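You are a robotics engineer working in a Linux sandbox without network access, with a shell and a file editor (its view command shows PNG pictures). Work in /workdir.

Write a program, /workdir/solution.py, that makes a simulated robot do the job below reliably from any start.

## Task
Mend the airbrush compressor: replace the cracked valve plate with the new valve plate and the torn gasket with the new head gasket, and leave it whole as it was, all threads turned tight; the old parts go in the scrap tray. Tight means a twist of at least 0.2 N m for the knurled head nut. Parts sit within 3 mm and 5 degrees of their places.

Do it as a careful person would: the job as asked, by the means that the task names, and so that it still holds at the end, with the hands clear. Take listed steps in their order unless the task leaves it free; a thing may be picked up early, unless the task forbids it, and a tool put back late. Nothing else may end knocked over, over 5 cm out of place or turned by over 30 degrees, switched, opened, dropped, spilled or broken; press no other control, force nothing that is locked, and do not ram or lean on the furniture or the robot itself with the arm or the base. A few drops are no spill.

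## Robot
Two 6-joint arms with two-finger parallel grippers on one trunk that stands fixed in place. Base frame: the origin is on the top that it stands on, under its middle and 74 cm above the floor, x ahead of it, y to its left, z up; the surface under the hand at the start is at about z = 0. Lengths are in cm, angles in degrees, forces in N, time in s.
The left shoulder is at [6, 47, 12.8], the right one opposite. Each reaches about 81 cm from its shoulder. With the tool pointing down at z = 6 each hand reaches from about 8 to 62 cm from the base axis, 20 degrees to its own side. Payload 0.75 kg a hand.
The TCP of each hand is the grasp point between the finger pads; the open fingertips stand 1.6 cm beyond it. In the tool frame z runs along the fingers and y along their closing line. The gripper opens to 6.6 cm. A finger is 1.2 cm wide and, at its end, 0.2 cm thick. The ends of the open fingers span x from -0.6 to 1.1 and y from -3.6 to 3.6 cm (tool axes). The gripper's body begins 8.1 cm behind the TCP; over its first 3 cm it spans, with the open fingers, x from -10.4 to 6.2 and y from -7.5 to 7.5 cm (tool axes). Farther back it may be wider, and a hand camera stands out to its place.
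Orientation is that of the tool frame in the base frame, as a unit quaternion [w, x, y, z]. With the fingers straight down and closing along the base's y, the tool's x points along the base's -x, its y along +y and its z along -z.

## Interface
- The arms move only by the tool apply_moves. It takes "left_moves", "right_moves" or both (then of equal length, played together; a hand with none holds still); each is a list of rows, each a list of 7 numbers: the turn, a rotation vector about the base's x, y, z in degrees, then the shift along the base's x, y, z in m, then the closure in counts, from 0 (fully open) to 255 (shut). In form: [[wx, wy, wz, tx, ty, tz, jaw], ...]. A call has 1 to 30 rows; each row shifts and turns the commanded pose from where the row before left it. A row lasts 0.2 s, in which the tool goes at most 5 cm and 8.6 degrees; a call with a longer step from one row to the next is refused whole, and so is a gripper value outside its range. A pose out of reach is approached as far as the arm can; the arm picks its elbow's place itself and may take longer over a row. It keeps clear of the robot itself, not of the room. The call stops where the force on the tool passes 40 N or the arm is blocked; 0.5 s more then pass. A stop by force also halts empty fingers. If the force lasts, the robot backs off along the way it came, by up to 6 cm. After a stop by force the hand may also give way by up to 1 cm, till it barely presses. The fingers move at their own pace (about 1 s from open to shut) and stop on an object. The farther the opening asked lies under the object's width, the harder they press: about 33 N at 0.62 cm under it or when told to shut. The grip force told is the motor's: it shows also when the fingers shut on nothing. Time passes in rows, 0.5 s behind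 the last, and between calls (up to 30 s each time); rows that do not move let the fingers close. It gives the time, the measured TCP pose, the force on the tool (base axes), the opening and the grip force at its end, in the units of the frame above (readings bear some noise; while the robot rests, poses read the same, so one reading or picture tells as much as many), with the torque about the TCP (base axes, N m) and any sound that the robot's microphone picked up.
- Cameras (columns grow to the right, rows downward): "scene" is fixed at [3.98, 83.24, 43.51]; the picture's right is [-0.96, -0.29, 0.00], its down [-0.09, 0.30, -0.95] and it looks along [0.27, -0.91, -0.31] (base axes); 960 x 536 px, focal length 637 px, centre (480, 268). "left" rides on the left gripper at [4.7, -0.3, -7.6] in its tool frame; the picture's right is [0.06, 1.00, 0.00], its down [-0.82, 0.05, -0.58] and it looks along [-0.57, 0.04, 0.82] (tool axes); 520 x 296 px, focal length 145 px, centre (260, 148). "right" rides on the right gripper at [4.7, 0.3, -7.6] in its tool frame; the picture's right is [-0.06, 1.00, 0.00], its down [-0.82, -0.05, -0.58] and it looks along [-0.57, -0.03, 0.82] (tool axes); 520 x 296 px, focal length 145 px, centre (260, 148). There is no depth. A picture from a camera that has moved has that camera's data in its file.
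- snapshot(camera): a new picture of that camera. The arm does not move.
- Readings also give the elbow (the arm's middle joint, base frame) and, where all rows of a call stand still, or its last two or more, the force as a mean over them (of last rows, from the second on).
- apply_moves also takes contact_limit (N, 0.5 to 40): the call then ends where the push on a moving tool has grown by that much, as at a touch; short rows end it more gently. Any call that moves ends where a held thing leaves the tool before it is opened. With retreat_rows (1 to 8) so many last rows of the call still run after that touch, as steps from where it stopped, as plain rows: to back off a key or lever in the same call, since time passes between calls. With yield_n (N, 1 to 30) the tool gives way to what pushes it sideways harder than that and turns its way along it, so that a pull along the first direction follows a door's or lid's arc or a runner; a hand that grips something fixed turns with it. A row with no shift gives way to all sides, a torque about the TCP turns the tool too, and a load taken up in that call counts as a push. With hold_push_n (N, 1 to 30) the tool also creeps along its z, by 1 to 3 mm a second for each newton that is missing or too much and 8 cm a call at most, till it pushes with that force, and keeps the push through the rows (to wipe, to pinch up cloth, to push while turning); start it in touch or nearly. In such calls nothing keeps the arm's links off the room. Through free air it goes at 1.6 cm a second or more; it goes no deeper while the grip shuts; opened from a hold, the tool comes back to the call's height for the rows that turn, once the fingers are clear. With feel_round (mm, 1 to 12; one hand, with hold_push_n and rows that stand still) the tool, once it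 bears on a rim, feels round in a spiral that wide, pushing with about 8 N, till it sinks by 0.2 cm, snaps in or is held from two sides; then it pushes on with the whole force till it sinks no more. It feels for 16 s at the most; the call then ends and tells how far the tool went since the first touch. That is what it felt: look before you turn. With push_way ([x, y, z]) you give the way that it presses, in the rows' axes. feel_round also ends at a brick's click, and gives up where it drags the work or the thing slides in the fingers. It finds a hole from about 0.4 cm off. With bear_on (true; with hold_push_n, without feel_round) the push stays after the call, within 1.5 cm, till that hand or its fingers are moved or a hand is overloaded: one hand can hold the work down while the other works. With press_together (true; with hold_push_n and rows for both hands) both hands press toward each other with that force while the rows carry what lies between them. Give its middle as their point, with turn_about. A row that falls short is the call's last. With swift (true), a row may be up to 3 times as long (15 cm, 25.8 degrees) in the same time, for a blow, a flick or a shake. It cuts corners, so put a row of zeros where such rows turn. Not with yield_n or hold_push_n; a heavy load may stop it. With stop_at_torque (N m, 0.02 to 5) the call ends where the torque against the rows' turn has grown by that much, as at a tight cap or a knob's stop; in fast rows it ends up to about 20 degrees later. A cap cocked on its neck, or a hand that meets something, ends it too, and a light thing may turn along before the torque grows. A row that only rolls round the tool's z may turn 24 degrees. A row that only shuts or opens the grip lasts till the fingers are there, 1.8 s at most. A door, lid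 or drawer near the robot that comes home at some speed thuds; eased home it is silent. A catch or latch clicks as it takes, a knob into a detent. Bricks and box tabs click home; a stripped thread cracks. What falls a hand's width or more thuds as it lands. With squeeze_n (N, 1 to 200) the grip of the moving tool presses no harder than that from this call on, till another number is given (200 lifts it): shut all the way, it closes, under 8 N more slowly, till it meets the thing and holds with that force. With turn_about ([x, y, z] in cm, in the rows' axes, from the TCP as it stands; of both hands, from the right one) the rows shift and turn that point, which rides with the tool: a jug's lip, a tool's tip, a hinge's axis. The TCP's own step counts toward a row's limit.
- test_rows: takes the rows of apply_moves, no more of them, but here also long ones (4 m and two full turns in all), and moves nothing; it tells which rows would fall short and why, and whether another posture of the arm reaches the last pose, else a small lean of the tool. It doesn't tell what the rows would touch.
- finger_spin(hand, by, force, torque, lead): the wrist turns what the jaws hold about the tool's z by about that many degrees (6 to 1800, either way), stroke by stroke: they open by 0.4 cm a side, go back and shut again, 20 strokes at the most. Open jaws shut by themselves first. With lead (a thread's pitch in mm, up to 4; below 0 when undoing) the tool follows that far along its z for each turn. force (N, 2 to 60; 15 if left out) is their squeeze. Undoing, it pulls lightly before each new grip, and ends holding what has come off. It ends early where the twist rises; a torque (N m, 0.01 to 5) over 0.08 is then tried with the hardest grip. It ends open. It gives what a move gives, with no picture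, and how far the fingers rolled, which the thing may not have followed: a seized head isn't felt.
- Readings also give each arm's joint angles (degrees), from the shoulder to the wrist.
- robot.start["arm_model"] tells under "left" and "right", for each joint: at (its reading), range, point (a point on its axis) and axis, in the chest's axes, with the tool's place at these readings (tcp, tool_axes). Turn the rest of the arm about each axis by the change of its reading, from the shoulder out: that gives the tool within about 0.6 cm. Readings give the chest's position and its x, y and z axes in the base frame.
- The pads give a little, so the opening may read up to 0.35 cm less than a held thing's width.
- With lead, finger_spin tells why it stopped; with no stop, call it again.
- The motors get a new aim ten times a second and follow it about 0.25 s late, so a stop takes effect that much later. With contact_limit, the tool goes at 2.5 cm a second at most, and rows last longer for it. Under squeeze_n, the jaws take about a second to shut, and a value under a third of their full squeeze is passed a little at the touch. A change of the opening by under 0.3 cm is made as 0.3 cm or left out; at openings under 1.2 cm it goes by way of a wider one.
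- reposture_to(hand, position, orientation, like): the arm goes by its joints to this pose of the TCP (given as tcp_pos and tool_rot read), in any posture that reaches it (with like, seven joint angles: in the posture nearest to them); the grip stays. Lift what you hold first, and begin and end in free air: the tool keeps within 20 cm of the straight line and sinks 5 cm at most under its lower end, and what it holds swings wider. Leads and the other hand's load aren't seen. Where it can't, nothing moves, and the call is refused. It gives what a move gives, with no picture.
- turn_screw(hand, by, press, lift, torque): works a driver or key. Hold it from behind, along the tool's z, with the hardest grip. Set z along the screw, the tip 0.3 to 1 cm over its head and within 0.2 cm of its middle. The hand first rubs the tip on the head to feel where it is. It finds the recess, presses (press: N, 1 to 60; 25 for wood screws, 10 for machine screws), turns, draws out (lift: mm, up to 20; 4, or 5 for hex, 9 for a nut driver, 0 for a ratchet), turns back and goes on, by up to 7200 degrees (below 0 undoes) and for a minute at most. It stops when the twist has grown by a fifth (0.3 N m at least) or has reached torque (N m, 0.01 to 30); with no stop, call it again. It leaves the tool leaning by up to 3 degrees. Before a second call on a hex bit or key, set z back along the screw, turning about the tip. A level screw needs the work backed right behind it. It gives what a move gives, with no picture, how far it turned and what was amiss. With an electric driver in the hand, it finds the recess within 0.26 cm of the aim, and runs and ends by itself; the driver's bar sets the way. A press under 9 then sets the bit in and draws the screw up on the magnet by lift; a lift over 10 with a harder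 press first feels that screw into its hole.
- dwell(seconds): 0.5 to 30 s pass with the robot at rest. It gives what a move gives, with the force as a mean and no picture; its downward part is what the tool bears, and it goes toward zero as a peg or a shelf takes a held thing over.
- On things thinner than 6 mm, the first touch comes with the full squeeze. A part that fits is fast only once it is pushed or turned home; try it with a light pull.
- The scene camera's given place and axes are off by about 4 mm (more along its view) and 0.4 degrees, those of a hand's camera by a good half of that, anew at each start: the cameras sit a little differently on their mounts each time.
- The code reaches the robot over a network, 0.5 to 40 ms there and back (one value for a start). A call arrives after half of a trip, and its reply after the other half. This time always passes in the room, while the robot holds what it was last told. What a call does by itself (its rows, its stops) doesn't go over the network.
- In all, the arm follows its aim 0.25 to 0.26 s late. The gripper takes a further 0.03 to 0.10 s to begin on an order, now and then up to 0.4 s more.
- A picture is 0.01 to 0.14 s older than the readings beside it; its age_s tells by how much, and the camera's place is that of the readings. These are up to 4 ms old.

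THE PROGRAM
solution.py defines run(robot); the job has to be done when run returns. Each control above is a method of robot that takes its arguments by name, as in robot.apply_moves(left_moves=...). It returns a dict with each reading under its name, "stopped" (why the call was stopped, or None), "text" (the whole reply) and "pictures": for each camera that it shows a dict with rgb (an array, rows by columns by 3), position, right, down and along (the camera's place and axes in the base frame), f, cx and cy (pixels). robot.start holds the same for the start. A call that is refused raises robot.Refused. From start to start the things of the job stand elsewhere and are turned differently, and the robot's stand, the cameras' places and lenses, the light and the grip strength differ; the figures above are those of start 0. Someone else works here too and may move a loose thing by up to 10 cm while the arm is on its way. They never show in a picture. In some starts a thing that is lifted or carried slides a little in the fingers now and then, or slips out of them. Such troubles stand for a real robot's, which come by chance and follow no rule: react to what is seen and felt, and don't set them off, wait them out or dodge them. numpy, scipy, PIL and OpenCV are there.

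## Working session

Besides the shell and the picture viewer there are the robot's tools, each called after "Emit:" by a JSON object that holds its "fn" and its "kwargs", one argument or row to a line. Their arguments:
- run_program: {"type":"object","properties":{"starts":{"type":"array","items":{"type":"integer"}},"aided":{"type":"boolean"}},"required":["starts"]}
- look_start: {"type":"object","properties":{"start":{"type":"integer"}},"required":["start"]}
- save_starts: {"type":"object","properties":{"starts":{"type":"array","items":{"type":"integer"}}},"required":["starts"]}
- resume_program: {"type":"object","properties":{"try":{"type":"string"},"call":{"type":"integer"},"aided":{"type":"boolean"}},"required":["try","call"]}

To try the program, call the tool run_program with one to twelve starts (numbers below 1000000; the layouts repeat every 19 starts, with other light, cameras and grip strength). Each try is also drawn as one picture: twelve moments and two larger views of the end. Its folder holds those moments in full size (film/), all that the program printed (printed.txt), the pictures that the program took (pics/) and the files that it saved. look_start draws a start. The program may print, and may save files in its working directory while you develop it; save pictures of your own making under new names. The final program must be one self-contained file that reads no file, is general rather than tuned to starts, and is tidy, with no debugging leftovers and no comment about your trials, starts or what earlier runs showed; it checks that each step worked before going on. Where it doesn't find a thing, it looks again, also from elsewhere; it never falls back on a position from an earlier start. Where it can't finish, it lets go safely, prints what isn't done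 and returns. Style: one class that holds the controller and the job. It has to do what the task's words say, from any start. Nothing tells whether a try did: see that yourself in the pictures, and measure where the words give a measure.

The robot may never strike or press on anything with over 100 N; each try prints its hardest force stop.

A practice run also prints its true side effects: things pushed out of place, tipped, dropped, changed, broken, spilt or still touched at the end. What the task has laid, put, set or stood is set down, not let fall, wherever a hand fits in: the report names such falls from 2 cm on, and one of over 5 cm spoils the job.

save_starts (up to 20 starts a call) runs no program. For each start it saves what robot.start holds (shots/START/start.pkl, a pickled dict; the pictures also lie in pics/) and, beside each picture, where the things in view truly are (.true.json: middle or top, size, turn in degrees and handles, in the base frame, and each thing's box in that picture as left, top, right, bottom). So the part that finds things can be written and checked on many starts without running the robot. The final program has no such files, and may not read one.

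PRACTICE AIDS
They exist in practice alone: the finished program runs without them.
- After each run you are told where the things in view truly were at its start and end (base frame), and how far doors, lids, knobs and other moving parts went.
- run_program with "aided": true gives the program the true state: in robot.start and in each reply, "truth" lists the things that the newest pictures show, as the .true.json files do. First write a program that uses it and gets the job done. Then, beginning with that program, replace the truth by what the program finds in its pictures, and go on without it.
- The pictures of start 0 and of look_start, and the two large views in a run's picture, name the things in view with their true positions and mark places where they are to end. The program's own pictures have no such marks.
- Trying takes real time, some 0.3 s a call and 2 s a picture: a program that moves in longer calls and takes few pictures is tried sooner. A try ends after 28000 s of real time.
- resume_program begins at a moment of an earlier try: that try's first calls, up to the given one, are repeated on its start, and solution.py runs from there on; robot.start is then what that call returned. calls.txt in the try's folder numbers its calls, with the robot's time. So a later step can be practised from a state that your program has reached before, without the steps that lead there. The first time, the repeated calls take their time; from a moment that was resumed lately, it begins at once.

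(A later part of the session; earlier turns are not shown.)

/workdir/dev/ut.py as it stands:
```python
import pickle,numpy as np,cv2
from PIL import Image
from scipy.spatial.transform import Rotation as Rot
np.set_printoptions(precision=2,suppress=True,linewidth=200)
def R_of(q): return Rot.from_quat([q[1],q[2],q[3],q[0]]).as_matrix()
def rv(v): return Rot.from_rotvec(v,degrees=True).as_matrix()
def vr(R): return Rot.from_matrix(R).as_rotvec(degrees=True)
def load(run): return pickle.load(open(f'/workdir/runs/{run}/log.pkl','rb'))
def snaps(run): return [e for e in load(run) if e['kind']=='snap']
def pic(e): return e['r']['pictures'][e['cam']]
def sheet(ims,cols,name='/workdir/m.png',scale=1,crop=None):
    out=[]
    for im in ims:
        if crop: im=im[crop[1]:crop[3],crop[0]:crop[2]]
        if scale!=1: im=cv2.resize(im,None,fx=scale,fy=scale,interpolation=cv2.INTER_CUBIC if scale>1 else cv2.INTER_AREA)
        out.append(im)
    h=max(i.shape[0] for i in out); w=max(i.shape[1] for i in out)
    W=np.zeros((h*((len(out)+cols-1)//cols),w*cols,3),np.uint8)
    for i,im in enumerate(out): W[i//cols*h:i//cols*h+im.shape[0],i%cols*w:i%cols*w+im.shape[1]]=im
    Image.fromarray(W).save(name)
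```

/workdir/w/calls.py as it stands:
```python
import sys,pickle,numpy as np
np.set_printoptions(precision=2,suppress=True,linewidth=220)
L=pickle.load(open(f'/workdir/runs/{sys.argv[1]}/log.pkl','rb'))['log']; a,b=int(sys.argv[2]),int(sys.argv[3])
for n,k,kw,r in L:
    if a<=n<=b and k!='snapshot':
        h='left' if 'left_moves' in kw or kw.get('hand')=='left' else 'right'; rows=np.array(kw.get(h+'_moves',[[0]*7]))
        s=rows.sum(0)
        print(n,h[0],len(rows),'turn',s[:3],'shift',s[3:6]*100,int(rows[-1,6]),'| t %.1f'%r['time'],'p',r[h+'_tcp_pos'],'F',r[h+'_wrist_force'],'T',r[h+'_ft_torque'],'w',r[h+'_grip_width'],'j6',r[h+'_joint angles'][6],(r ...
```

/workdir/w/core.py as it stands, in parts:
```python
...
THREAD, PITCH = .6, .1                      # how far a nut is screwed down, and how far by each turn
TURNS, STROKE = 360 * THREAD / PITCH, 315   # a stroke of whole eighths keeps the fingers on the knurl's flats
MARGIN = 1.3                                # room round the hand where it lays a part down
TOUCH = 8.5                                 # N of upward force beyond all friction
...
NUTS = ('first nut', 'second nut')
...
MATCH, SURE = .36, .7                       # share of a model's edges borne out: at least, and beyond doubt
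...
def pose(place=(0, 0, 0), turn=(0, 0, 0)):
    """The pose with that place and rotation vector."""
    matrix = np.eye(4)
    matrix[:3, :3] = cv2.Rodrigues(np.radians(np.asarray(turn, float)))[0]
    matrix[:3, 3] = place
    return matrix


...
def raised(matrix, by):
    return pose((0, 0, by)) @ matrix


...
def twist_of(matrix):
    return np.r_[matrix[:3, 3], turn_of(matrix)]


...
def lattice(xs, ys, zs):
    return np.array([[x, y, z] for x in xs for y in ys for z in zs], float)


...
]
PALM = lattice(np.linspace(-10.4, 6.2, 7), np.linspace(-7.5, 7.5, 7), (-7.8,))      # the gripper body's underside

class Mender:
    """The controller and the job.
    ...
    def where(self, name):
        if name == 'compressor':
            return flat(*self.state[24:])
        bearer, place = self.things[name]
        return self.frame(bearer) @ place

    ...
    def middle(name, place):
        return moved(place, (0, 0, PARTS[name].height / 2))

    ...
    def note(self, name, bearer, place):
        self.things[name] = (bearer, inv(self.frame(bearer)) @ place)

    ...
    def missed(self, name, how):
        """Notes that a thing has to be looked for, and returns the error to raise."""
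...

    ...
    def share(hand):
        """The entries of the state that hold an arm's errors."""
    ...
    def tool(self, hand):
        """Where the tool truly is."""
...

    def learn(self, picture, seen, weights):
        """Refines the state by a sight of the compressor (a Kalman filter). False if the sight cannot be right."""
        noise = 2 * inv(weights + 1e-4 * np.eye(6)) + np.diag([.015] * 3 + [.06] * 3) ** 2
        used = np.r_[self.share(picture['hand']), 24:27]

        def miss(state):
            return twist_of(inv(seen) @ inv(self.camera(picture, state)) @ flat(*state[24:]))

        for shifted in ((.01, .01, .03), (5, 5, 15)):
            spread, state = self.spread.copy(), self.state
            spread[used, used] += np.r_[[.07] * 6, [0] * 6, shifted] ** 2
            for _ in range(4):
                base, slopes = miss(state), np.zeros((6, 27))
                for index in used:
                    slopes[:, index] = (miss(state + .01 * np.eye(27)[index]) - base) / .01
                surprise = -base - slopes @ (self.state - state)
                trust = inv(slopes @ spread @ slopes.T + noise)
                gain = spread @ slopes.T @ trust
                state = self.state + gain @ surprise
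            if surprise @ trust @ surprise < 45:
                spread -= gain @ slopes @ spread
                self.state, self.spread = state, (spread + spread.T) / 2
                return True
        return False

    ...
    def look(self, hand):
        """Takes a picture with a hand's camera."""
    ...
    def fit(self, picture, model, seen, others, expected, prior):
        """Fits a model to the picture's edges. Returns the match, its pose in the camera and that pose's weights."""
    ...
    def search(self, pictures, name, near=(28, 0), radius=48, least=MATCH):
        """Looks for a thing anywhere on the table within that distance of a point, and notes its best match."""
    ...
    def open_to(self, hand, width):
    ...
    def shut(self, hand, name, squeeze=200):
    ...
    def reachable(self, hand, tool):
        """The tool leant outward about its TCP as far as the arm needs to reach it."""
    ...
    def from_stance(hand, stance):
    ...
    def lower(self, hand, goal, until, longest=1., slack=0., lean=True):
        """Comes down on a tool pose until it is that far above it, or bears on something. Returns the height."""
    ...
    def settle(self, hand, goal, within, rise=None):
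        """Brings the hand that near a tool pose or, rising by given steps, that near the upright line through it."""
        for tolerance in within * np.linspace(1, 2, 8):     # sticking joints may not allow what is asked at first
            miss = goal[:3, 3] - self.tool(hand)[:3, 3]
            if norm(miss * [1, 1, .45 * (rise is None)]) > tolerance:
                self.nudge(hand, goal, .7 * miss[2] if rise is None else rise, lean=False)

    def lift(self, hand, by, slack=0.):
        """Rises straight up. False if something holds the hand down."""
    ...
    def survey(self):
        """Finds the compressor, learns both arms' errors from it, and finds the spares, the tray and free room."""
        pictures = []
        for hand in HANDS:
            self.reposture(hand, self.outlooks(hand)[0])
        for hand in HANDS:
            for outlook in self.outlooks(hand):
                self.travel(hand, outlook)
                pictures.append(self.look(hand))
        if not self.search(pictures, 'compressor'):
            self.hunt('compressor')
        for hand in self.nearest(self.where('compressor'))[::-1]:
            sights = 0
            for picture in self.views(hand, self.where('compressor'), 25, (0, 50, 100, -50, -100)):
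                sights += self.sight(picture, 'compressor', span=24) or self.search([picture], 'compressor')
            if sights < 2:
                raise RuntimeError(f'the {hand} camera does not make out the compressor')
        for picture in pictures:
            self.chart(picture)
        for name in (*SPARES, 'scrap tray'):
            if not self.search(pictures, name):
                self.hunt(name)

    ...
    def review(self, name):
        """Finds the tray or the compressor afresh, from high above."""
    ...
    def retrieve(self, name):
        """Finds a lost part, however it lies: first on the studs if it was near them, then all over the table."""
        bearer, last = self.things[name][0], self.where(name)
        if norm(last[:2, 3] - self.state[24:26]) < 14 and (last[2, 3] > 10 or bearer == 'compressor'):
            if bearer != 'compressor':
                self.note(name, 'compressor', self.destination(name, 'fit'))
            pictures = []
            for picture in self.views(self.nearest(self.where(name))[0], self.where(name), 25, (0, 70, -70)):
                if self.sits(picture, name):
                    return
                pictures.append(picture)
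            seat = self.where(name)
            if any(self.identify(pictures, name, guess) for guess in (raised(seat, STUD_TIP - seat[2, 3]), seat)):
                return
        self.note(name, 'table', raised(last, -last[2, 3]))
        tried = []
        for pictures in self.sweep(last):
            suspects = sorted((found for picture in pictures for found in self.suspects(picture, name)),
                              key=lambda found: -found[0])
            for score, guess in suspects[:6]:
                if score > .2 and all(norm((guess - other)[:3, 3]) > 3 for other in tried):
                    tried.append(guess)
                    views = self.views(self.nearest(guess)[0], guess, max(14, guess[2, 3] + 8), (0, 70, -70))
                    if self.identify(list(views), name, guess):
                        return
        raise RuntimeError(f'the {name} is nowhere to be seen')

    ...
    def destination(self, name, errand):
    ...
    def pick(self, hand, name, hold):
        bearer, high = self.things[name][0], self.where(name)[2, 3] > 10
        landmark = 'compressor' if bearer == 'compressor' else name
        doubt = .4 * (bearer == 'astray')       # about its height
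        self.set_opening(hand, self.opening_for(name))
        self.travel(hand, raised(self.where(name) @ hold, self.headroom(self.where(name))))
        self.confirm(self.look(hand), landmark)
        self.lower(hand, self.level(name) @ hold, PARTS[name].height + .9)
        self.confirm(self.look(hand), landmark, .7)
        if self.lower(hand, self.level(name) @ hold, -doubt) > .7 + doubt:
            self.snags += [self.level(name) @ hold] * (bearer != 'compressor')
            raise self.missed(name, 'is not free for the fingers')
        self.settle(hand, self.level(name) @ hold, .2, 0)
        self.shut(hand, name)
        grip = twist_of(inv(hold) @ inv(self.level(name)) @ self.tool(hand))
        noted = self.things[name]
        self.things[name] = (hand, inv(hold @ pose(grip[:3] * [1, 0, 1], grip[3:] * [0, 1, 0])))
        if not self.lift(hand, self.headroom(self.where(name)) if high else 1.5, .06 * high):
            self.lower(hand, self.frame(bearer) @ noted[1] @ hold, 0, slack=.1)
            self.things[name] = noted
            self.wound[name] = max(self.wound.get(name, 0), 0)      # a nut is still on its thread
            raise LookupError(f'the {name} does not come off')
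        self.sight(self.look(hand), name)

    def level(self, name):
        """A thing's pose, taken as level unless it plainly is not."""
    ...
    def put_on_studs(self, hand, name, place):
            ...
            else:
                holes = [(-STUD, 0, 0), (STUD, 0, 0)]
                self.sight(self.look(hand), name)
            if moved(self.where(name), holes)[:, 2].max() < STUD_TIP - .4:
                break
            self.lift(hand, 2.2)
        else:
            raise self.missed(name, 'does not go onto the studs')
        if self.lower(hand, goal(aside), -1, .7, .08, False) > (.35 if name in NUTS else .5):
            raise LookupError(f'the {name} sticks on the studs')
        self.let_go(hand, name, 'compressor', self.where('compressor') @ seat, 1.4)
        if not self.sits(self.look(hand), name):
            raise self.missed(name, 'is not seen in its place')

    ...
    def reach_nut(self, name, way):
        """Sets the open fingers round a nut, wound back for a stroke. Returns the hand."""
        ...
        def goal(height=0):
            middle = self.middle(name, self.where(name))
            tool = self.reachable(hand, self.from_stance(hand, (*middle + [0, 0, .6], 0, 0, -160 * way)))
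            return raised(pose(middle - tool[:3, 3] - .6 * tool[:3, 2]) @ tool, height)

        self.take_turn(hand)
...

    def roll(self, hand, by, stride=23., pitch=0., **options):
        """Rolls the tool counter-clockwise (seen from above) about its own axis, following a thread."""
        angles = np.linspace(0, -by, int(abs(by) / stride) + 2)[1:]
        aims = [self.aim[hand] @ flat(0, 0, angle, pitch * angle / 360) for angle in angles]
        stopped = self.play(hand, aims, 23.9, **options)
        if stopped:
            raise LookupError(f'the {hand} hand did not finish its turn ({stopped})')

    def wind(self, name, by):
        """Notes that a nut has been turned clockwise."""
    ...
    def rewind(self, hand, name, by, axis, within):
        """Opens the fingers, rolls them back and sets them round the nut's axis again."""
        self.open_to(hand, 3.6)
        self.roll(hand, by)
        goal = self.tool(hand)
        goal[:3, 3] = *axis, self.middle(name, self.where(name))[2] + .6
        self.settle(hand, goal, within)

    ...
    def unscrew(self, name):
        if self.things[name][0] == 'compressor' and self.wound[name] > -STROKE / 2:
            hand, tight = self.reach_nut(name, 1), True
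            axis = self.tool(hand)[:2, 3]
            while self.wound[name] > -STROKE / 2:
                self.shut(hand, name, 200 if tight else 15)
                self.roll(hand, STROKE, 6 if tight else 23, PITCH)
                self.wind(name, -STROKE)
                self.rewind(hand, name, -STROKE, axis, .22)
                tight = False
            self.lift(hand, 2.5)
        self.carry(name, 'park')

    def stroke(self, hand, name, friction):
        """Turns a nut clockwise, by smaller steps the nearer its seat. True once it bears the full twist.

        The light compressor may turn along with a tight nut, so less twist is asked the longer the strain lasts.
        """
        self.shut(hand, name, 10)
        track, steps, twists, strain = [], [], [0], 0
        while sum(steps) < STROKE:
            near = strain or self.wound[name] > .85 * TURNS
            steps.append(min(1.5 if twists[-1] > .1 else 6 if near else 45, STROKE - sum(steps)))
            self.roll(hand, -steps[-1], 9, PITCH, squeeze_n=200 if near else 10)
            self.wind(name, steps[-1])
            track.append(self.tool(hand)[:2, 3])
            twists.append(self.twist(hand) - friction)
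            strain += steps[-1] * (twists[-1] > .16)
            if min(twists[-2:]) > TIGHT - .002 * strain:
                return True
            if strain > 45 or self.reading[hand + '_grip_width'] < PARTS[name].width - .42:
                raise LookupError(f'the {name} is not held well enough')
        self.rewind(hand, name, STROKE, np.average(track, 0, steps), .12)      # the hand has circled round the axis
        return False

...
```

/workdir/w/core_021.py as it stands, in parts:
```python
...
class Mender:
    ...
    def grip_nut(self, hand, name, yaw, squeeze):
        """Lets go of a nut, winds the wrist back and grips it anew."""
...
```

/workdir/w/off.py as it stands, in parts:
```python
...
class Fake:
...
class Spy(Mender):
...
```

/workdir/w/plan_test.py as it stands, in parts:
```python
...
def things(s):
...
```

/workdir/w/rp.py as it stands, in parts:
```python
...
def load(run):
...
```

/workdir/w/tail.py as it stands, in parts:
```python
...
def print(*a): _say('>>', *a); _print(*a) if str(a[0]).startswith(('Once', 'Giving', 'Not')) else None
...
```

```bash
cd /workdir/w; for s in 57 61 62; do echo == $s; grep -m1 -B9 -A7 "Once more" ../runs/030_start$s/trace.txt | cut -c1-190; done
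```

```text
== 57
  lift 627 calls 3 True [-0.04  0.09  2.18] F [-3.9, 7.7, -3.0]
  sight 628 compressor  True 0.57 4 chg [-0.02 -0.05  0.    0.    0.    0.01] off [ 0.11  0.25 -0.34]
  sight 628 head gasket compressor True 0.77 1 chg [-0.01 -0.03 -0.   -0.22 -0.28  0.03] ERR [-0.   -0.08 -0.05] true [29.3, 2.8, 12.9] yaw -106.0 tilt 0
>> Done: fit the head gasket.
STEP 11 fit the cylinder head call 628 time 761.6
 route cylinder head fit left fit lean 0 to [29.53  2.52 13.1 ] -106 tip 0 cpu 0.0
  travel 629 left [  5.93  17.05   7.6   -0.1   -0.3  -16.42] miss [ 0.22 -0.1   0.48] [-0.56  0.07  0.23]
  sight 630 cylinder head table False 0.03 4 chg [-0. -0.  0. -0. -0.  0.] 
  search 630 cylinder head True 0.87 1 [   4.95   21.35   -0.23    0.51    0.23 -107.76] ERR [ 0.22 -0.73 -0.23] true [4.4, 22.1, 1.1] yaw -108.0 tilt 0
>> Once more: the cylinder head has moved.
STEP 11 fit the cylinder head call 630 time 765.7
 route cylinder head fit left fit lean 0 to [29.53  2.52 13.1 ] -106 tip 0 cpu 0.0
  travel 631 left [  4.94  21.34   7.6    0.42  -0.24 -15.39] miss [ 0.24 -0.21  0.01] [-0.18 -0.    0.05]
  sight 632 cylinder head table True 0.87 1 chg [-0.83 -0.44 -0.02  0.07  0.11 -0.07] ERR [ 0.15 -0.02 -0.25] true [4.3, 22.3, 1.1] yaw -108.0 tilt 0
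  lower 639 calls 7 until 3.10 got 3.07 miss [-0.03 -0.03] [-0.39 -0.12  0.18] F [-0.5, -1.3, 3.3]
  sight 640 cylinder head table True 0.81 1 chg [ 0.07  0.05 -0.05  0.11 -0.25  0.06] ERR [ 0.18 -0.09 -0.3 ] true [4.3, 22.3, 1.1] yaw -108.0 tilt 0
  lower 646 calls 6 until -0.00 got -0.04 miss [-0.01  0.07] [-0.16 -0.3   0.02] F [-0.4, 0.1, 2.8]
== 61
STEP 3 take the first sleeve off call 217 time 339.3
 route first sleeve park right park lean 12 to [ 13.5 -23.5   0. ] 72 tip 0 cpu 0.0
  travel 218 right [38.39 -2.99 22.79  9.66 -7.11  0.  ] miss [-0.17 -0.21  0.21] [ 0.1  -0.29 -0.12]
  sight 219 compressor  True 0.67 1 chg [-0.    0.01  0.    0.    0.    0.06] off [-0.31 -0.84  0.76]
  lower 223 calls 4 until 2.10 got 2.11 miss [0.08 0.07] [-0.39  0.1  -0.17] F [8.3, 10.5, 3.7]
  sight 224 compressor  True 0.6 1 chg [ 0. -0.  0.  0.  0.  0.] off [-0.31 -0.84  0.76]
  lower 235 calls 11 until -0.00 got 0.08 miss [-0.09 -0.21] [0.09 0.08 0.  ] F [-4.9, -5.1, -2.6]
  settle 236 calls 1 [-0.09 -0.21] [-0.04 -0.09] dz 0.43
  shut 238 first sleeve 0.53 33.3
>> Once more: the first sleeve is not between the fingers.
  travel 240 right [34.95 -7.66 25.    0.    0.    0.  ] miss [0.11 0.15 0.46] [ 0.01 -0.15 -0.1 ]
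  sight 241 compressor  True 0.62 1 chg [ 0.02 -0.02  0.    0.    0.    0.12] off [-0.29 -0.86  0.88]
  sight 241 first sleeve compressor True 0.66 4 chg [ 0.09 -0.01  0.   -0.   -0.    0.  ] ERR [0.06 0.   0.  ] true [39.4, -3.1, 16.9] yaw -94.0 tilt 0
STEP 3 take the first sleeve off call 241 time 363.0
 route first sleeve park right park lean 12 to [ 13.5 -23.5   0. ] 72 tip 0 cpu 0.0
  travel 242 right [38.36 -3.01 22.79  9.67 -7.11  0.  ] miss [-0.24 -0.31  0.74] [ 0.33 -0.33  0.03]
  sight 243 compressor  True 0.67 1 chg [-0.02  0.03  0.    0.    0.    0.06] off [-0.31 -0.83  0.94]
== 62
 route first sleeve park left park lean 0 to [15. 17.  0.] -73 tip 0 cpu 0.0
  travel 206 right [ 30.   -44.18  28.     0.     0.     0.  ] miss [-0.36  0.1  -0.17] [ 0.01 -0.1   0.6 ]
  travel 208 left [32.93  4.92 22.7   0.    0.    0.  ] miss [-0.03  0.33  0.36] [-0.3  -0.21  0.29]
  sight 209 compressor  True 0.56 4 chg [ 0.   -0.02  0.    0.    0.    0.02] off [-0.15 -0.56  0.11]
  lower 213 calls 4 until 2.10 got 1.95 miss [ 0.02 -0.06] [0.63 0.27 0.04] F [5.8, -7.2, 3.1]
  sight 214 compressor  True 0.57 4 chg [ 0.   -0.01  0.    0.    0.    0.02] off [-0.15 -0.57  0.13]
  lower 224 calls 10 until -0.00 got 0.37 miss [-0.1   0.38] [-0.81 -0.22 -0.07] F [-5.8, 8.0, -3.1]
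  settle 225 calls 1 [-0.1   0.38] [0.06 0.17] dz 0.14
  shut 227 first sleeve 0.54 32.8
>> Once more: the first sleeve is not between the fingers.
  travel 229 left [31.82  6.63 25.    0.    0.    0.  ] miss [ 0.11 -0.11  0.32] [ 0.48  0.25 -0.  ]
  sight 230 compressor  True 0.59 1 chg [ 0.01 -0.03  0.    0.    0.    0.05] off [-0.13 -0.6   0.18]
  sight 230 first sleeve compressor True 0.7 4 chg [-0.01 -0.05  0.   -0.   -0.   -0.  ] ERR [0.04 0.07 0.  ] true [33.2, 4.4, 16.9] yaw -125.0 tilt 0
STEP 3 take the first sleeve off call 230 time 353.9
 route first sleeve park left park lean 0 to [15. 17.  0.] -73 tip 0 cpu 0.0
  travel 231 left [32.86  4.95 22.7   0.    0.    0.  ] miss [-0.    0.18  0.79] [-0.8  -0.48  0.1 ]
  sight 232 compressor  True 0.55 4 chg [ 0.01 -0.04  0.    0.    0.    0.06] off [-0.12 -0.65  0.23]
```

```bash
cd /workdir/w; python3 calls.py 030_start61 225 238 | cut -c1-150; python3 calls.py 030_start62 215 227 | cut -c1-150;  grep -m1 -B8 -A6 "sticks" ../runs/030_start57/trace.txt | cut -c1-190
```

```text
225 r 2 turn [0. 0. 0.] shift [-0.04 -0.05 -0.94] 131 | t 348.0 p [39.04, -3.44, 18.87] F [8.9, 10.3, 3.2] T [-0.08, 0.06, -0.05] w 3.19 j6 2.6  
226 r 2 turn [ 0.48 -0.07  0.05] shift [ 0.03  0.04 -0.36] 131 | t 348.9 p [39.07, -3.4, 18.65] F [6.3, 9.9, 1.8] T [-0.09, 0.03, -0.02] w 3.19 j6 2.6
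227 r 2 turn [0. 0. 0.] shift [ 0.01  0.01 -0.26] 131 | t 349.8 p [39.03, -3.35, 18.56] F [6.9, 9.3, 2.7] T [-0.09, 0.03, -0.01] w 3.19 j6 2.6  
228 r 2 turn [0. 0. 0.] shift [ 0.11 -0.07 -0.22] 131 | t 350.7 p [39.01, -3.35, 18.4] F [3.8, 7.0, 1.5] T [-0.04, -0.01, -0.06] w 3.19 j6 2.6  
229 r 2 turn [0. 0. 0.] shift [ 0.06 -0.02 -0.15] 131 | t 351.6 p [39.05, -3.34, 18.35] F [6.0, 9.5, 1.6] T [-0.11, 0.0, -0.06] w 3.19 j6 2.6  
230 r 2 turn [0. 0. 0.] shift [ 0.03 -0.03 -0.15] 131 | t 352.6 p [39.04, -3.4, 18.16] F [7.8, 10.7, 3.0] T [-0.1, 0.04, -0.07] w 3.19 j6 2.5  
231 r 2 turn [0. 0. 0.] shift [ 0.03  0.01 -0.15] 131 | t 353.5 p [39.06, -3.38, 18.16] F [6.2, 9.2, 4.1] T [-0.09, 0.04, -0.1] w 3.19 j6 2.5  
232 r 2 turn [0. 0. 0.] shift [ 0.02  0.   -0.15] 131 | t 354.4 p [39.07, -3.38, 18.15] F [5.4, 8.3, 5.4] T [-0.15, -0.01, -0.1] w 3.17 j6 2.4  
233 r 2 turn [0. 0. 0.] shift [ 0.01  0.   -0.15] 131 | t 355.3 p [39.07, -3.39, 18.15] F [6.5, 9.5, 6.3] T [-0.15, 0.0, -0.05] w 3.17 j6 2.4  
234 r 2 turn [0. 0. 0.] shift [ 0.01  0.   -0.15] 131 | t 356.2 p [39.07, -3.39, 18.15] F [6.1, 9.3, 5.9] T [-0.17, -0.02, -0.08] w 3.17 j6 2.4  
235 r 1 turn [0. 0. 0.] shift [0.  0.  0.7] 131 | t 357.0 p [39.0, -3.59, 18.61] F [-4.9, -5.1, -2.6] T [0.04, -0.04, -0.07] w 3.19 j6 2.4  
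236 r 2 turn [0. 0. 0.] shift [-0.3   0.42  0.  ] 131 | t 357.9 p [39.05, -3.47, 19.04] F [-6.7, -9.2, -3.5] T [0.07, -0.01, 0.07] w 3.19 j6 2.5  
237 r 1 turn [0. 0. 0.] shift [0. 0. 0.] 255 | t 359.0 p [39.08, -3.43, 19.15] F [-4.5, -7.2, -0.5] T [0.2, -0.08, 0.07] w 0.53 j6 2.5  
238 r 3 turn [0. 0. 0.] shift [0. 0. 0.] 255 | t 360.1 p [39.08, -3.43, 19.15] F [-3.5, -6.9, 0.4] T [0.24, -0.11, 0.1] w 0.53 j6 2.5  
215 l 2 turn [-0.46 -0.19  0.  ] shift [ 0.    0.04 -0.85] 131 | t 339.8 p [32.91, 3.87, 18.27] F [6.7, -10.6, 2.8] T [0.12, 0.07, -0.02] w 3.2 j6 -1.
216 l 2 turn [-0.57 -0.22  0.  ] shift [ 0.25  0.15 -0.28] 131 | t 340.7 p [32.94, 3.82, 18.06] F [6.7, -10.9, 2.9] T [0.13, 0.04, 0.1] w 3.2 j6 -1.0 
217 l 2 turn [0. 0. 0.] shift [ 0.01  0.05 -0.18] 131 | t 341.7 p [32.95, 3.82, 18.06] F [5.5, -10.0, 3.5] T [0.13, 0.05, 0.06] w 3.2 j6 -1.0  
218 l 2 turn [0. 0. 0.] shift [ 0.01  0.05 -0.18] 131 | t 342.6 p [32.93, 3.85, 18.06] F [6.1, -9.7, 5.2] T [0.07, 0.06, 0.09] w 3.2 j6 -1.1  
219 l 2 turn [0. 0. 0.] shift [ 0.02  0.03 -0.18] 131 | t 343.5 p [32.93, 3.86, 18.06] F [5.1, -10.5, 4.8] T [0.07, 0.06, 0.13] w 3.2 j6 -1.1  
220 l 2 turn [0. 0. 0.] shift [ 0.02  0.02 -0.18] 131 | t 344.4 p [32.93, 3.87, 18.06] F [5.4, -9.4, 6.2] T [0.04, 0.06, 0.09] w 3.2 j6 -1.1  
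221 l 2 turn [0. 0. 0.] shift [ 0.02  0.02 -0.18] 131 | t 345.4 p [32.93, 3.87, 18.06] F [5.7, -8.4, 6.1] T [0.07, 0.11, 0.13] w 3.2 j6 -1.1  
222 l 2 turn [0. 0. 0.] shift [ 0.02  0.02 -0.18] 131 | t 346.3 p [32.9, 3.91, 18.05] F [4.8, -8.8, 7.2] T [0.05, 0.09, 0.1] w 3.2 j6 -1.1  
223 l 2 turn [0. 0. 0.] shift [ 0.04 -0.01 -0.17] 131 | t 347.2 p [32.9, 3.92, 18.05] F [5.4, -8.7, 7.6] T [0.03, 0.14, 0.13] w 3.2 j6 -1.2  
224 l 1 turn [0. 0. 0.] shift [0.   0.   1.35] 131 | t 347.9 p [32.87, 4.26, 18.97] F [-5.8, 8.0, -3.1] T [-0.06, 0.03, 0.06] w 3.2 j6 -1.3  
225 l 2 turn [0. 0. 0.] shift [-0.27 -0.48  0.  ] 131 | t 348.9 p [33.03, 4.06, 19.1] F [-4.9, 8.7, -3.5] T [-0.11, 0.0, -0.1] w 3.2 j6 -1.3  
226 l 1 turn [0. 0. 0.] shift [0. 0. 0.] 255 | t 350.0 p [32.93, 3.95, 19.09] F [-3.6, 6.4, -0.4] T [-0.17, -0.11, -0.06] w 0.54 j6 -1.3  
227 l 3 turn [0. 0. 0.] shift [0. 0. 0.] 255 | t 351.1 p [32.93, 3.95, 19.09] F [-3.5, 6.3, 0.0] T [-0.16, -0.09, -0.03] w 0.54 j6 -1.3  
  lower 890 calls 4 until 1.90 got 1.89 miss [ 0.11 -0.09] [-0.09 -0.18 -0.05] F [3.0, -5.9, 3.3]
  sight 891 first nut left True 0.72 1 chg [ 0.    0.02 -0.   -0.    0.   -0.  ] ERR [-0.09  0.09  0.34] true [30.4, 5.5, 20.3] yaw 169.0 tilt 0
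  sight 891 compressor  True 0.61 1 chg [-0.   -0.    0.    0.    0.   -0.01] off [ 0.08  0.23 -0.29]
  lower 893 calls 2 until 1.35 got 1.38 miss [ 0.07 -0.05] [0.11 0.   0.37] F [5.0, -8.2, 3.4]
  sight 894 first nut left True 0.58 7 chg [-0.04  0.   -0.   -0.    0.   -0.  ] ERR [-0.07  0.06  0.33] true [30.3, 5.6, 19.8] yaw 170.0 tilt 0
  sight 894 compressor  True 0.6 1 chg [ 0.  0.  0.  0.  0. -0.] off [ 0.08  0.23 -0.29]
  lower 906 calls 12 until 0.20 got 0.35 miss [-0.01  0.03] [ 0.1   0.02 -0.02] F [-5.6, 9.2, -6.3]
  lower 914 calls 8 until -1.00 got 0.36 miss [-0.08  0.09] [-0.48 -0.3  -0.18] F [-4.5, 5.5, -6.0]
>> Once more: the first nut sticks on the studs.
  lift 918 calls 4 True [ 0.04 -0.06  2.96] F [-6.6, 9.7, -5.8]
 route first nut park left park lean 0 to [21. 17.  0.] 157 tip 0 cpu 0.0
  travel 919 left [  20.95   17.04    5.13   -0.04   -0.06 -139.96] miss [ 0.22 -0.02  0.5 ] [-0.7  -0.37  0.47]
  sight 920 first nut left True 0.62 7 chg [ 0.02 -0.03 -0.   -0.   -0.   -0.  ] ERR [ 0.24 -0.    0.25] true [20.7, 17.1, 4.4] yaw 28.0 tilt 1
  lower 928 calls 8 until -1.00 got 0.24 miss [-0.02 -0.04] [-0.4  -0.23 -0.18] F [-0.4, -2.7, 1.6]
  lift 934 calls 5 True [0.02 0.04 2.7 ] F [0.1, 0.8, -3.8]
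```

```bash
cd /workdir/w; cp core.py core_030.py; python3 - <<'E'
s=open('core.py').read()
def rep(a,b,n=1):
    global s
    assert s.count(a)==n,(s.count(a),a)
    s=s.replace(a,b)
rep('''PALM = lattice(''','''FINGER_END = np.array([[.89, 0, 1.6], [-.14, 0, 1.6], [-.66, 0, -1.5], [1.06, 1.93, -.5]])    # as the camera sees it
PALM = lattice(''')
rep('''    def learn(self, picture, seen, weights):''','''    def gauge(self, pictures):
        """Learns how a camera sits on its hand from where its pictures show the fingers' ends."""
        errors, prior = [], np.diag(1 / np.repeat([.35, .25], 3) ** 2)
        for picture in pictures:
            end, expected = FINGER_END + [0, picture['opening'] / 2, 0], inv(picture['mount'])
            shapes = (end, 'dark', 1), (np.vstack([end[2:], end[2:] + [0, 3, -2]]), 'mask', 2)
            model = [(corners * [1, side, 1], shade, layer) for side in (1, -1) for corners, shade, layer in shapes]
            match, seen, _ = self.fit(picture, model, expected, [], expected, prior)
            errors += [twist_of(expected @ inv(seen))] * bool(match > MATCH)
        if errors:
            mount = self.share(pictures[0]['hand'])[6:]
            self.state[mount] = np.median(errors, 0)
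            self.spread[mount, mount] = np.repeat([.07, .25], 3) ** 2

    def learn(self, picture, seen, weights):''')
rep('''                pictures.append(self.look(hand))
        if not self.search(pictures, 'compressor'):''','''                pictures.append(self.look(hand))
            self.gauge(pictures[-3:])
        if not self.search(pictures, 'compressor'):''')
open('core.py','w').write(s)
E
cat > fg3.py <<'E'
from off import *
out=pickle.load(open('fg.pkl','rb'))
for p in sum((P for _,P in out),[]): p['rgb']=p['rgb'].astype('f4'); p['likeness']=p['likeness'].astype('f4')
S=[];M=[];R=[]
for run,P in out:
    m=Spy(Fake(0)); m.matches=[]; m.gauge(P[:3]); m.gauge(P[3:]); S.append([m.state[6:12],m.state[18:24]]); M.append(m.matches)
    for h,Q in ((6,P[:3]),(18,P[3:])):
        r=[]
        for p in Q: k=Mender(Fake(0)); k.gauge([p]); r.append(k.state[h:h+6])
        R.append(np.ptp(r,0))
    if run[:3]>='030': print(run,np.array(S[-1]).ravel(),np.array(m.matches))
S=np.array(S); print(S.mean(0),S.std(0),np.percentile(M,[0,5,50]),np.percentile(R,[50,95,100],0))
E
python3 fg3.py
```

```text
030_start75 [-0.02  0.   -0.5  -0.03 -0.01 -0.07  0.03  0.22  0.38 -0.    0.    0.1 ] [0.73 0.72 0.7  0.69 0.72 0.7 ]
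030_start72 [ 0.02 -0.08 -0.11 -0.01 -0.01  0.11 -0.01 -0.16  0.19 -0.02  0.02  0.06] [0.7  0.58 0.7  0.7  0.66 0.74]
030_start70 [-0.06 -0.15  0.08 -0.01  0.   -0.16 -0.05  0.06  0.33 -0.01  0.05 -0.17] [0.78 0.63 0.61 0.85 0.54 0.69]
030_start65 [-0.03 -0.02  0.17 -0.02 -0.07  0.06  0.03  0.18 -0.16  0.    0.02  0.01] [0.75 0.81 0.73 0.71 0.79 0.86]
030_start64 [-0.19  0.11  0.48 -0.01 -0.07  0.03  0.   -0.13  0.5  -0.02  0.02  0.11] [0.77 0.56 0.72 0.52 0.73 0.8 ]
030_start63 [-0.13 -0.14 -0.18 -0.01 -0.04 -0.17 -0.08  0.03 -0.1  -0.02  0.01  0.17] [0.81 0.67 0.6  0.46 0.69 0.63]
030_start62 [ 0.08  0.06 -0.54 -0.   -0.01 -0.07 -0.08  0.07 -0.13 -0.02  0.02  0.06] [0.86 0.64 0.77 0.79 0.83 0.88]
030_start61 [ 0.03  0.19 -0.54  0.   -0.01 -0.06  0.07  0.07 -0.25 -0.05  0.02 -0.15] [0.8  0.68 0.7  0.77 0.64 0.83]
030_start60 [-0.25  0.13 -0.34 -0.01 -0.06 -0.04 -0.14 -0.15 -0.02  0.   -0.03  0.22] [0.78 0.78 0.59 0.78 0.81 0.71]
030_start59 [ 0.14  0.05 -0.25 -0.02  0.02 -0.1  -0.13 -0.13  0.07 -0.01  0.02  0.02] [0.78 0.78 0.66 0.78 0.84 0.74]
030_start58 [ 0.02 -0.23  0.02 -0.03 -0.04  0.05 -0.04  0.02  0.11 -0.02 -0.    0.04] [0.79 0.82 0.74 0.82 0.83 0.76]
030_start57 [-0.01  0.16 -0.12 -0.03  0.01 -0.07 -0.    0.04  0.36  0.01  0.01 -0.08] [0.86 0.62 0.83 0.77 0.82 0.86]
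[[ 0.04  0.02 -0.11 -0.01 -0.01 -0.05]
 [-0.02 -0.02  0.1  -0.01  0.02  0.03]] [[0.14 0.12 0.27 0.02 0.03 0.09]
 [0.11 0.15 0.25 0.02 0.03 0.1 ]] [0.46 0.57 0.74] [[0.03 0.04 0.03 0.02 0.02 0.08]
 [0.06 0.15 0.17 0.06 0.1  0.31]
 [0.24 0.22 0.68 0.08 0.2  0.62]]
```

```bash
cd /workdir/w; python3 - <<'E'
s=open('core.py').read()
def rep(a,b,n=1):
    global s
    assert s.count(a)==n,(s.count(a),a)
    s=s.replace(a,b)
rep('''        for tolerance in within * np.linspace(1, 2, 8):     # sticking joints may not allow what is asked at first
            miss = goal[:3, 3] - self.tool(hand)[:3, 3]
            if norm(miss * [1, 1, .45 * (rise is None)]) > tolerance:
''','''        lead = self.aim[hand] - self.tool(hand)
        for tolerance in within * np.linspace(1, 2, 8):     # sticking joints may not allow what is asked at first
            miss = goal[:3, 3] - self.tool(hand)[:3, 3]
            held = norm((self.aim[hand] - self.tool(hand) - lead)[:2, 3]) > 1.3
            if norm(miss * [1, 1, .35 * (rise is None)]) > tolerance and not held:
''')
rep('''            if bearer != 'compressor':
                self.note(name, 'compressor', self.destination(name, 'fit'))
            pictures = []
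''','''            self.review('compressor')
            if bearer != 'compressor':
                self.note(name, 'compressor', self.destination(name, 'fit'))
            pictures = []
''')
rep('''        if self.lower(hand, self.level(name) @ hold, -doubt) > .7 + doubt:
            self.snags += [self.level(name) @ hold] * (bearer != 'compressor')
            raise self.missed(name, 'is not free for the fingers')
        self.settle(hand, self.level(name) @ hold, .2, 0)
        self.shut(hand, name)
        grip = twist_of(inv(hold) @ inv(self.level(name)) @ self.tool(hand))
''','''        goal = self.level(name) @ hold
        height = self.lower(hand, goal, -doubt)
        if height > .7 + doubt:
            self.snags += [goal] * (bearer != 'compressor')
            raise self.missed(name, 'is not free for the fingers')
        self.settle(hand, goal, .2, 0)
        self.lower(hand, goal, max(height, -doubt) + .12, lean=False)      # the hand may have sprung up again
        self.shut(hand, name)
        grip = twist_of(inv(goal) @ self.tool(hand))
''')
rep('''            self.things[name] = noted
            self.wound[name] = max(self.wound.get(name, 0), 0)      # a nut is still on its thread
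            raise''','''            self.things[name] = noted
            if name in NUTS and high:           # it is still on its thread
                self.wind(name, max(-self.wound[name], 0))
            raise''')
rep('''False) > (.35 if name in NUTS else .5):''','''False) > .45:''')
rep('''            tool = self.reachable(hand, self.from_stance(hand, (*middle + [0, 0, .6], 0, 0, -160 * way)))
            return raised(pose(middle - tool[:3, 3] - .6 * tool[:3, 2]) @ tool, height)
''','''            tool = self.reachable(hand, self.from_stance(hand, (*middle + [0, 0, OVER_NUT], 0, 0, -160 * way)))
            return raised(pose(middle - tool[:3, 3] - OVER_NUT * tool[:3, 2]) @ tool, height)
''')
rep('''MARGIN = 1.3 ''','''OVER_NUT = .7                               # the TCP's height over the middle of a nut that is turned
MARGIN = 1.3 ''')
rep('''    def roll(self, hand, by''','''    def grip_nut(self, hand, name, squeeze):
        """Shuts the fingers on a nut, high enough for their tips not to catch on the cover."""
        self.shut(hand, name, squeeze)
        if self.tool(hand)[2, 3] < self.middle(name, self.where(name))[2] + OVER_NUT - .45:
            self.open_to(hand, 3.6)
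            self.lift(hand, .55)
            self.shut(hand, name, squeeze)

    def roll(self, hand, by''')
rep('''        self.open_to(hand, 3.6)
        self.roll(hand, by)
        goal = self.tool(hand)
        goal[:3, 3] = *axis, self.middle(name, self.where(name))[2] + .6
''','''        if norm(self.tool(hand)[:2, 3] - axis) > .8:
            raise self.missed('compressor', 'has moved along with the nut')
        self.open_to(hand, 3.6)
        self.roll(hand, by)
        goal = self.tool(hand)
        goal[:3, 3] = *axis, self.middle(name, self.where(name))[2] + OVER_NUT
''')
rep('''            hand, tight = self.reach_nut(name, 1), True
            axis = self.tool(hand)[:2, 3]
            while self.wound[name] > -STROKE / 2:
                self.shut(hand, name, 200 if tight else 15)
                self.roll(hand, STROKE, 6 if tight else 23, PITCH)
                self.wind(name, -STROKE)
                self.rewind(hand, name, -STROKE, axis, .22)
                tight = False
''','''            hand, hard = self.reach_nut(name, 1), 70        # the degrees that are turned with the hardest grip
            axis = self.tool(hand)[:2, 3]
            while self.wound[name] > -STROKE / 2:
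                self.grip_nut(hand, name, 200 if hard else 15)
                if hard:
                    self.roll(hand, hard, 5, PITCH, stop_at_torque=.9)
                self.roll(hand, STROKE - hard, 23, PITCH, squeeze_n=15)
                self.wind(name, -STROKE)
                self.rewind(hand, name, -STROKE, axis, .22)
                hard = 0
''')
rep('''        self.shut(hand, name, 10)
''','''        self.grip_nut(hand, name, 10)
''')
open('core.py','w').write(s)
E
grep -n "lost" core.py; python3 plan_test.py | tail -3
```

```text
181:        self.lost = []                                                 # things whose place is in doubt
237:        if name not in self.lost:
238:            self.lost.append(name)
829:        if self.located:        # a lost part may lie on the studs' tips
831:            blocks.append((frame, (-4.8, -3), (4.8, 3), STUD_TIP + (3.5 if self.lost else .1)))
1040:        """Finds a lost part, however it lies: first on the studs if it was near them, then all over the table."""
1526:        """Does a step; after a trouble frees the hands, finds what is lost and begins anew. True if it is done."""
1530:                while self.lost:
1531:                    (self.review if self.lost[0] == 'compressor' else self.retrieve)(self.lost[0])
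1532:                    self.lost.pop(0)
1540:        self.lost.clear()
16 firn:l0(18,16) secn:r12(15,-18) firs:l0(10,17) secs:r0(31,-16) heac:l0(10,26) cylh:l0(34,40) torg:r0 crap:r0 valp:l0 heag:l0 cylh:l0 heac:l0 firs:l0 secs:r0 firn:l0 secn:r8 0s
17 firn:l8(24,17) secn:l0(16,17) firs:l0(18,24) secs:l0(9,17) heac:l0(9,26) cylh:l8(12,10) torg:r12 crap:r12 valp:l0 heag:l0 cylh:l0 heac:l0 firs:l0 secs:l0 firn:l4 secn:l0 0s
18 firn:l4(18,18) secn:l0(10,17) firs:l0(20,26) secs:l0(14,24) heac:l0(6,23) cylh:l4(16,10) torg:l0(12,-8) torg:r0 crap:l0(12,-8) crap:r0 valp:l0 heag:l0 cylh:l0 heac:l0 firs:l0 secs:l0 firn:l0 secn:l0 2s
```

```bash
cd /workdir/w; python3 mk.py 030_start70 1 3 87
```

```text
resume 030_start70 call 87
```

Emit:
{"fn": "resume_program", "kwargs": {
  "try": "030_start70",
  "call": 87,
  "aided": true
}}

```text
start 70: the program ran to its end; ended at 412 s after 186 calls; force stops 0; side effects: none; picture: runs/031_start70/film.png
truly, at the start (base frame, cm): airbrush compressor middle [36.9, -4.4, 9.5], turned -96.0 degrees; valve plate middle [27.8, 20.6, 2.0], turned -98.0 degrees; head gasket middle [37.3, 19.2, 1.9], turned -98.0 degrees; cylinder head middle [38.4, -4.6, 14.2], turned -96.0 degrees; head cover middle [38.4, -4.6, 15.9], turned -96.0 degrees; spacer sleeve middle [38.7, -1.5, 16.9], turned -96.0 degrees; spacer sleeve middle [38.1, -7.7, 16.9], turned -96.0 degrees; knurled head nut middle [38.7, -1.5, 18.1], turned -96.0 degrees; knurled head nut middle [38.1, -7.7, 18.1], turned -96.0 degrees; cracked valve plate middle [38.4, -4.6, 12.2], turned -96.0 degrees; torn gasket middle [38.4, -4.6, 12.8], turned -96.0 degrees; scrap tray inside top [34.1, -32.4, 0.4], turned -104.0 degrees; scrap tray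 middle [34.1, -32.4, 1.3], turned -104.0 degrees; spares board middle [32.5, 19.9, 0.8], turned -98.0 degrees; compressor leaflet middle [60.6, -6.6, 13.3], turned -94.0 degrees
truly, at the end (base frame, cm): airbrush compressor middle [37.3, -3.6, 9.5], turned -74.0 degrees; valve plate middle [27.8, 20.6, 2.0], turned -98.0 degrees; head gasket middle [37.3, 19.2, 1.9], turned -98.0 degrees; cylinder head middle [38.7, -3.2, 14.2], turned -74.0 degrees; head cover middle [38.8, -3.2, 15.9], turned -74.0 degrees; spacer sleeve middle [37.9, -0.2, 16.9], turned -72.0 degrees; spacer sleeve middle [39.6, -6.2, 16.9], turned -74.0 degrees; knurled head nut middle [16.2, 16.6, 0.7], turned -29.0 degrees; knurled head nut middle [25.4, -16.2, 0.7], turned -111.0 degrees; cracked valve plate middle [38.7, -3.2, 12.2], turned -74.0 degrees; torn gasket middle [38.7, -3.2, 12.9], turned -74.0 degrees; scrap tray inside top [34.1, -32.4, 0.4], turned -104.0 degrees; polishing cloth middle [33.8, -57.4, 1.7], its own corners [[34.7, -58.3, 0.1], [39.2, -48.8, 0.1], [36.4, -50.2, 3.4], [26.4, -70.6, 0.1]], 26% lying open; scrap tray middle [34.1, -32.4, 1.3], turned -104.0 degrees; spares board middle [32.5, 19.9, 0.8], turned -98.0 degrees
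END 273 412.2 last step 2
```

```bash
cd /workdir/w; python3 mk.py; cp core.py core_032.py
```

```text
(no output)
```

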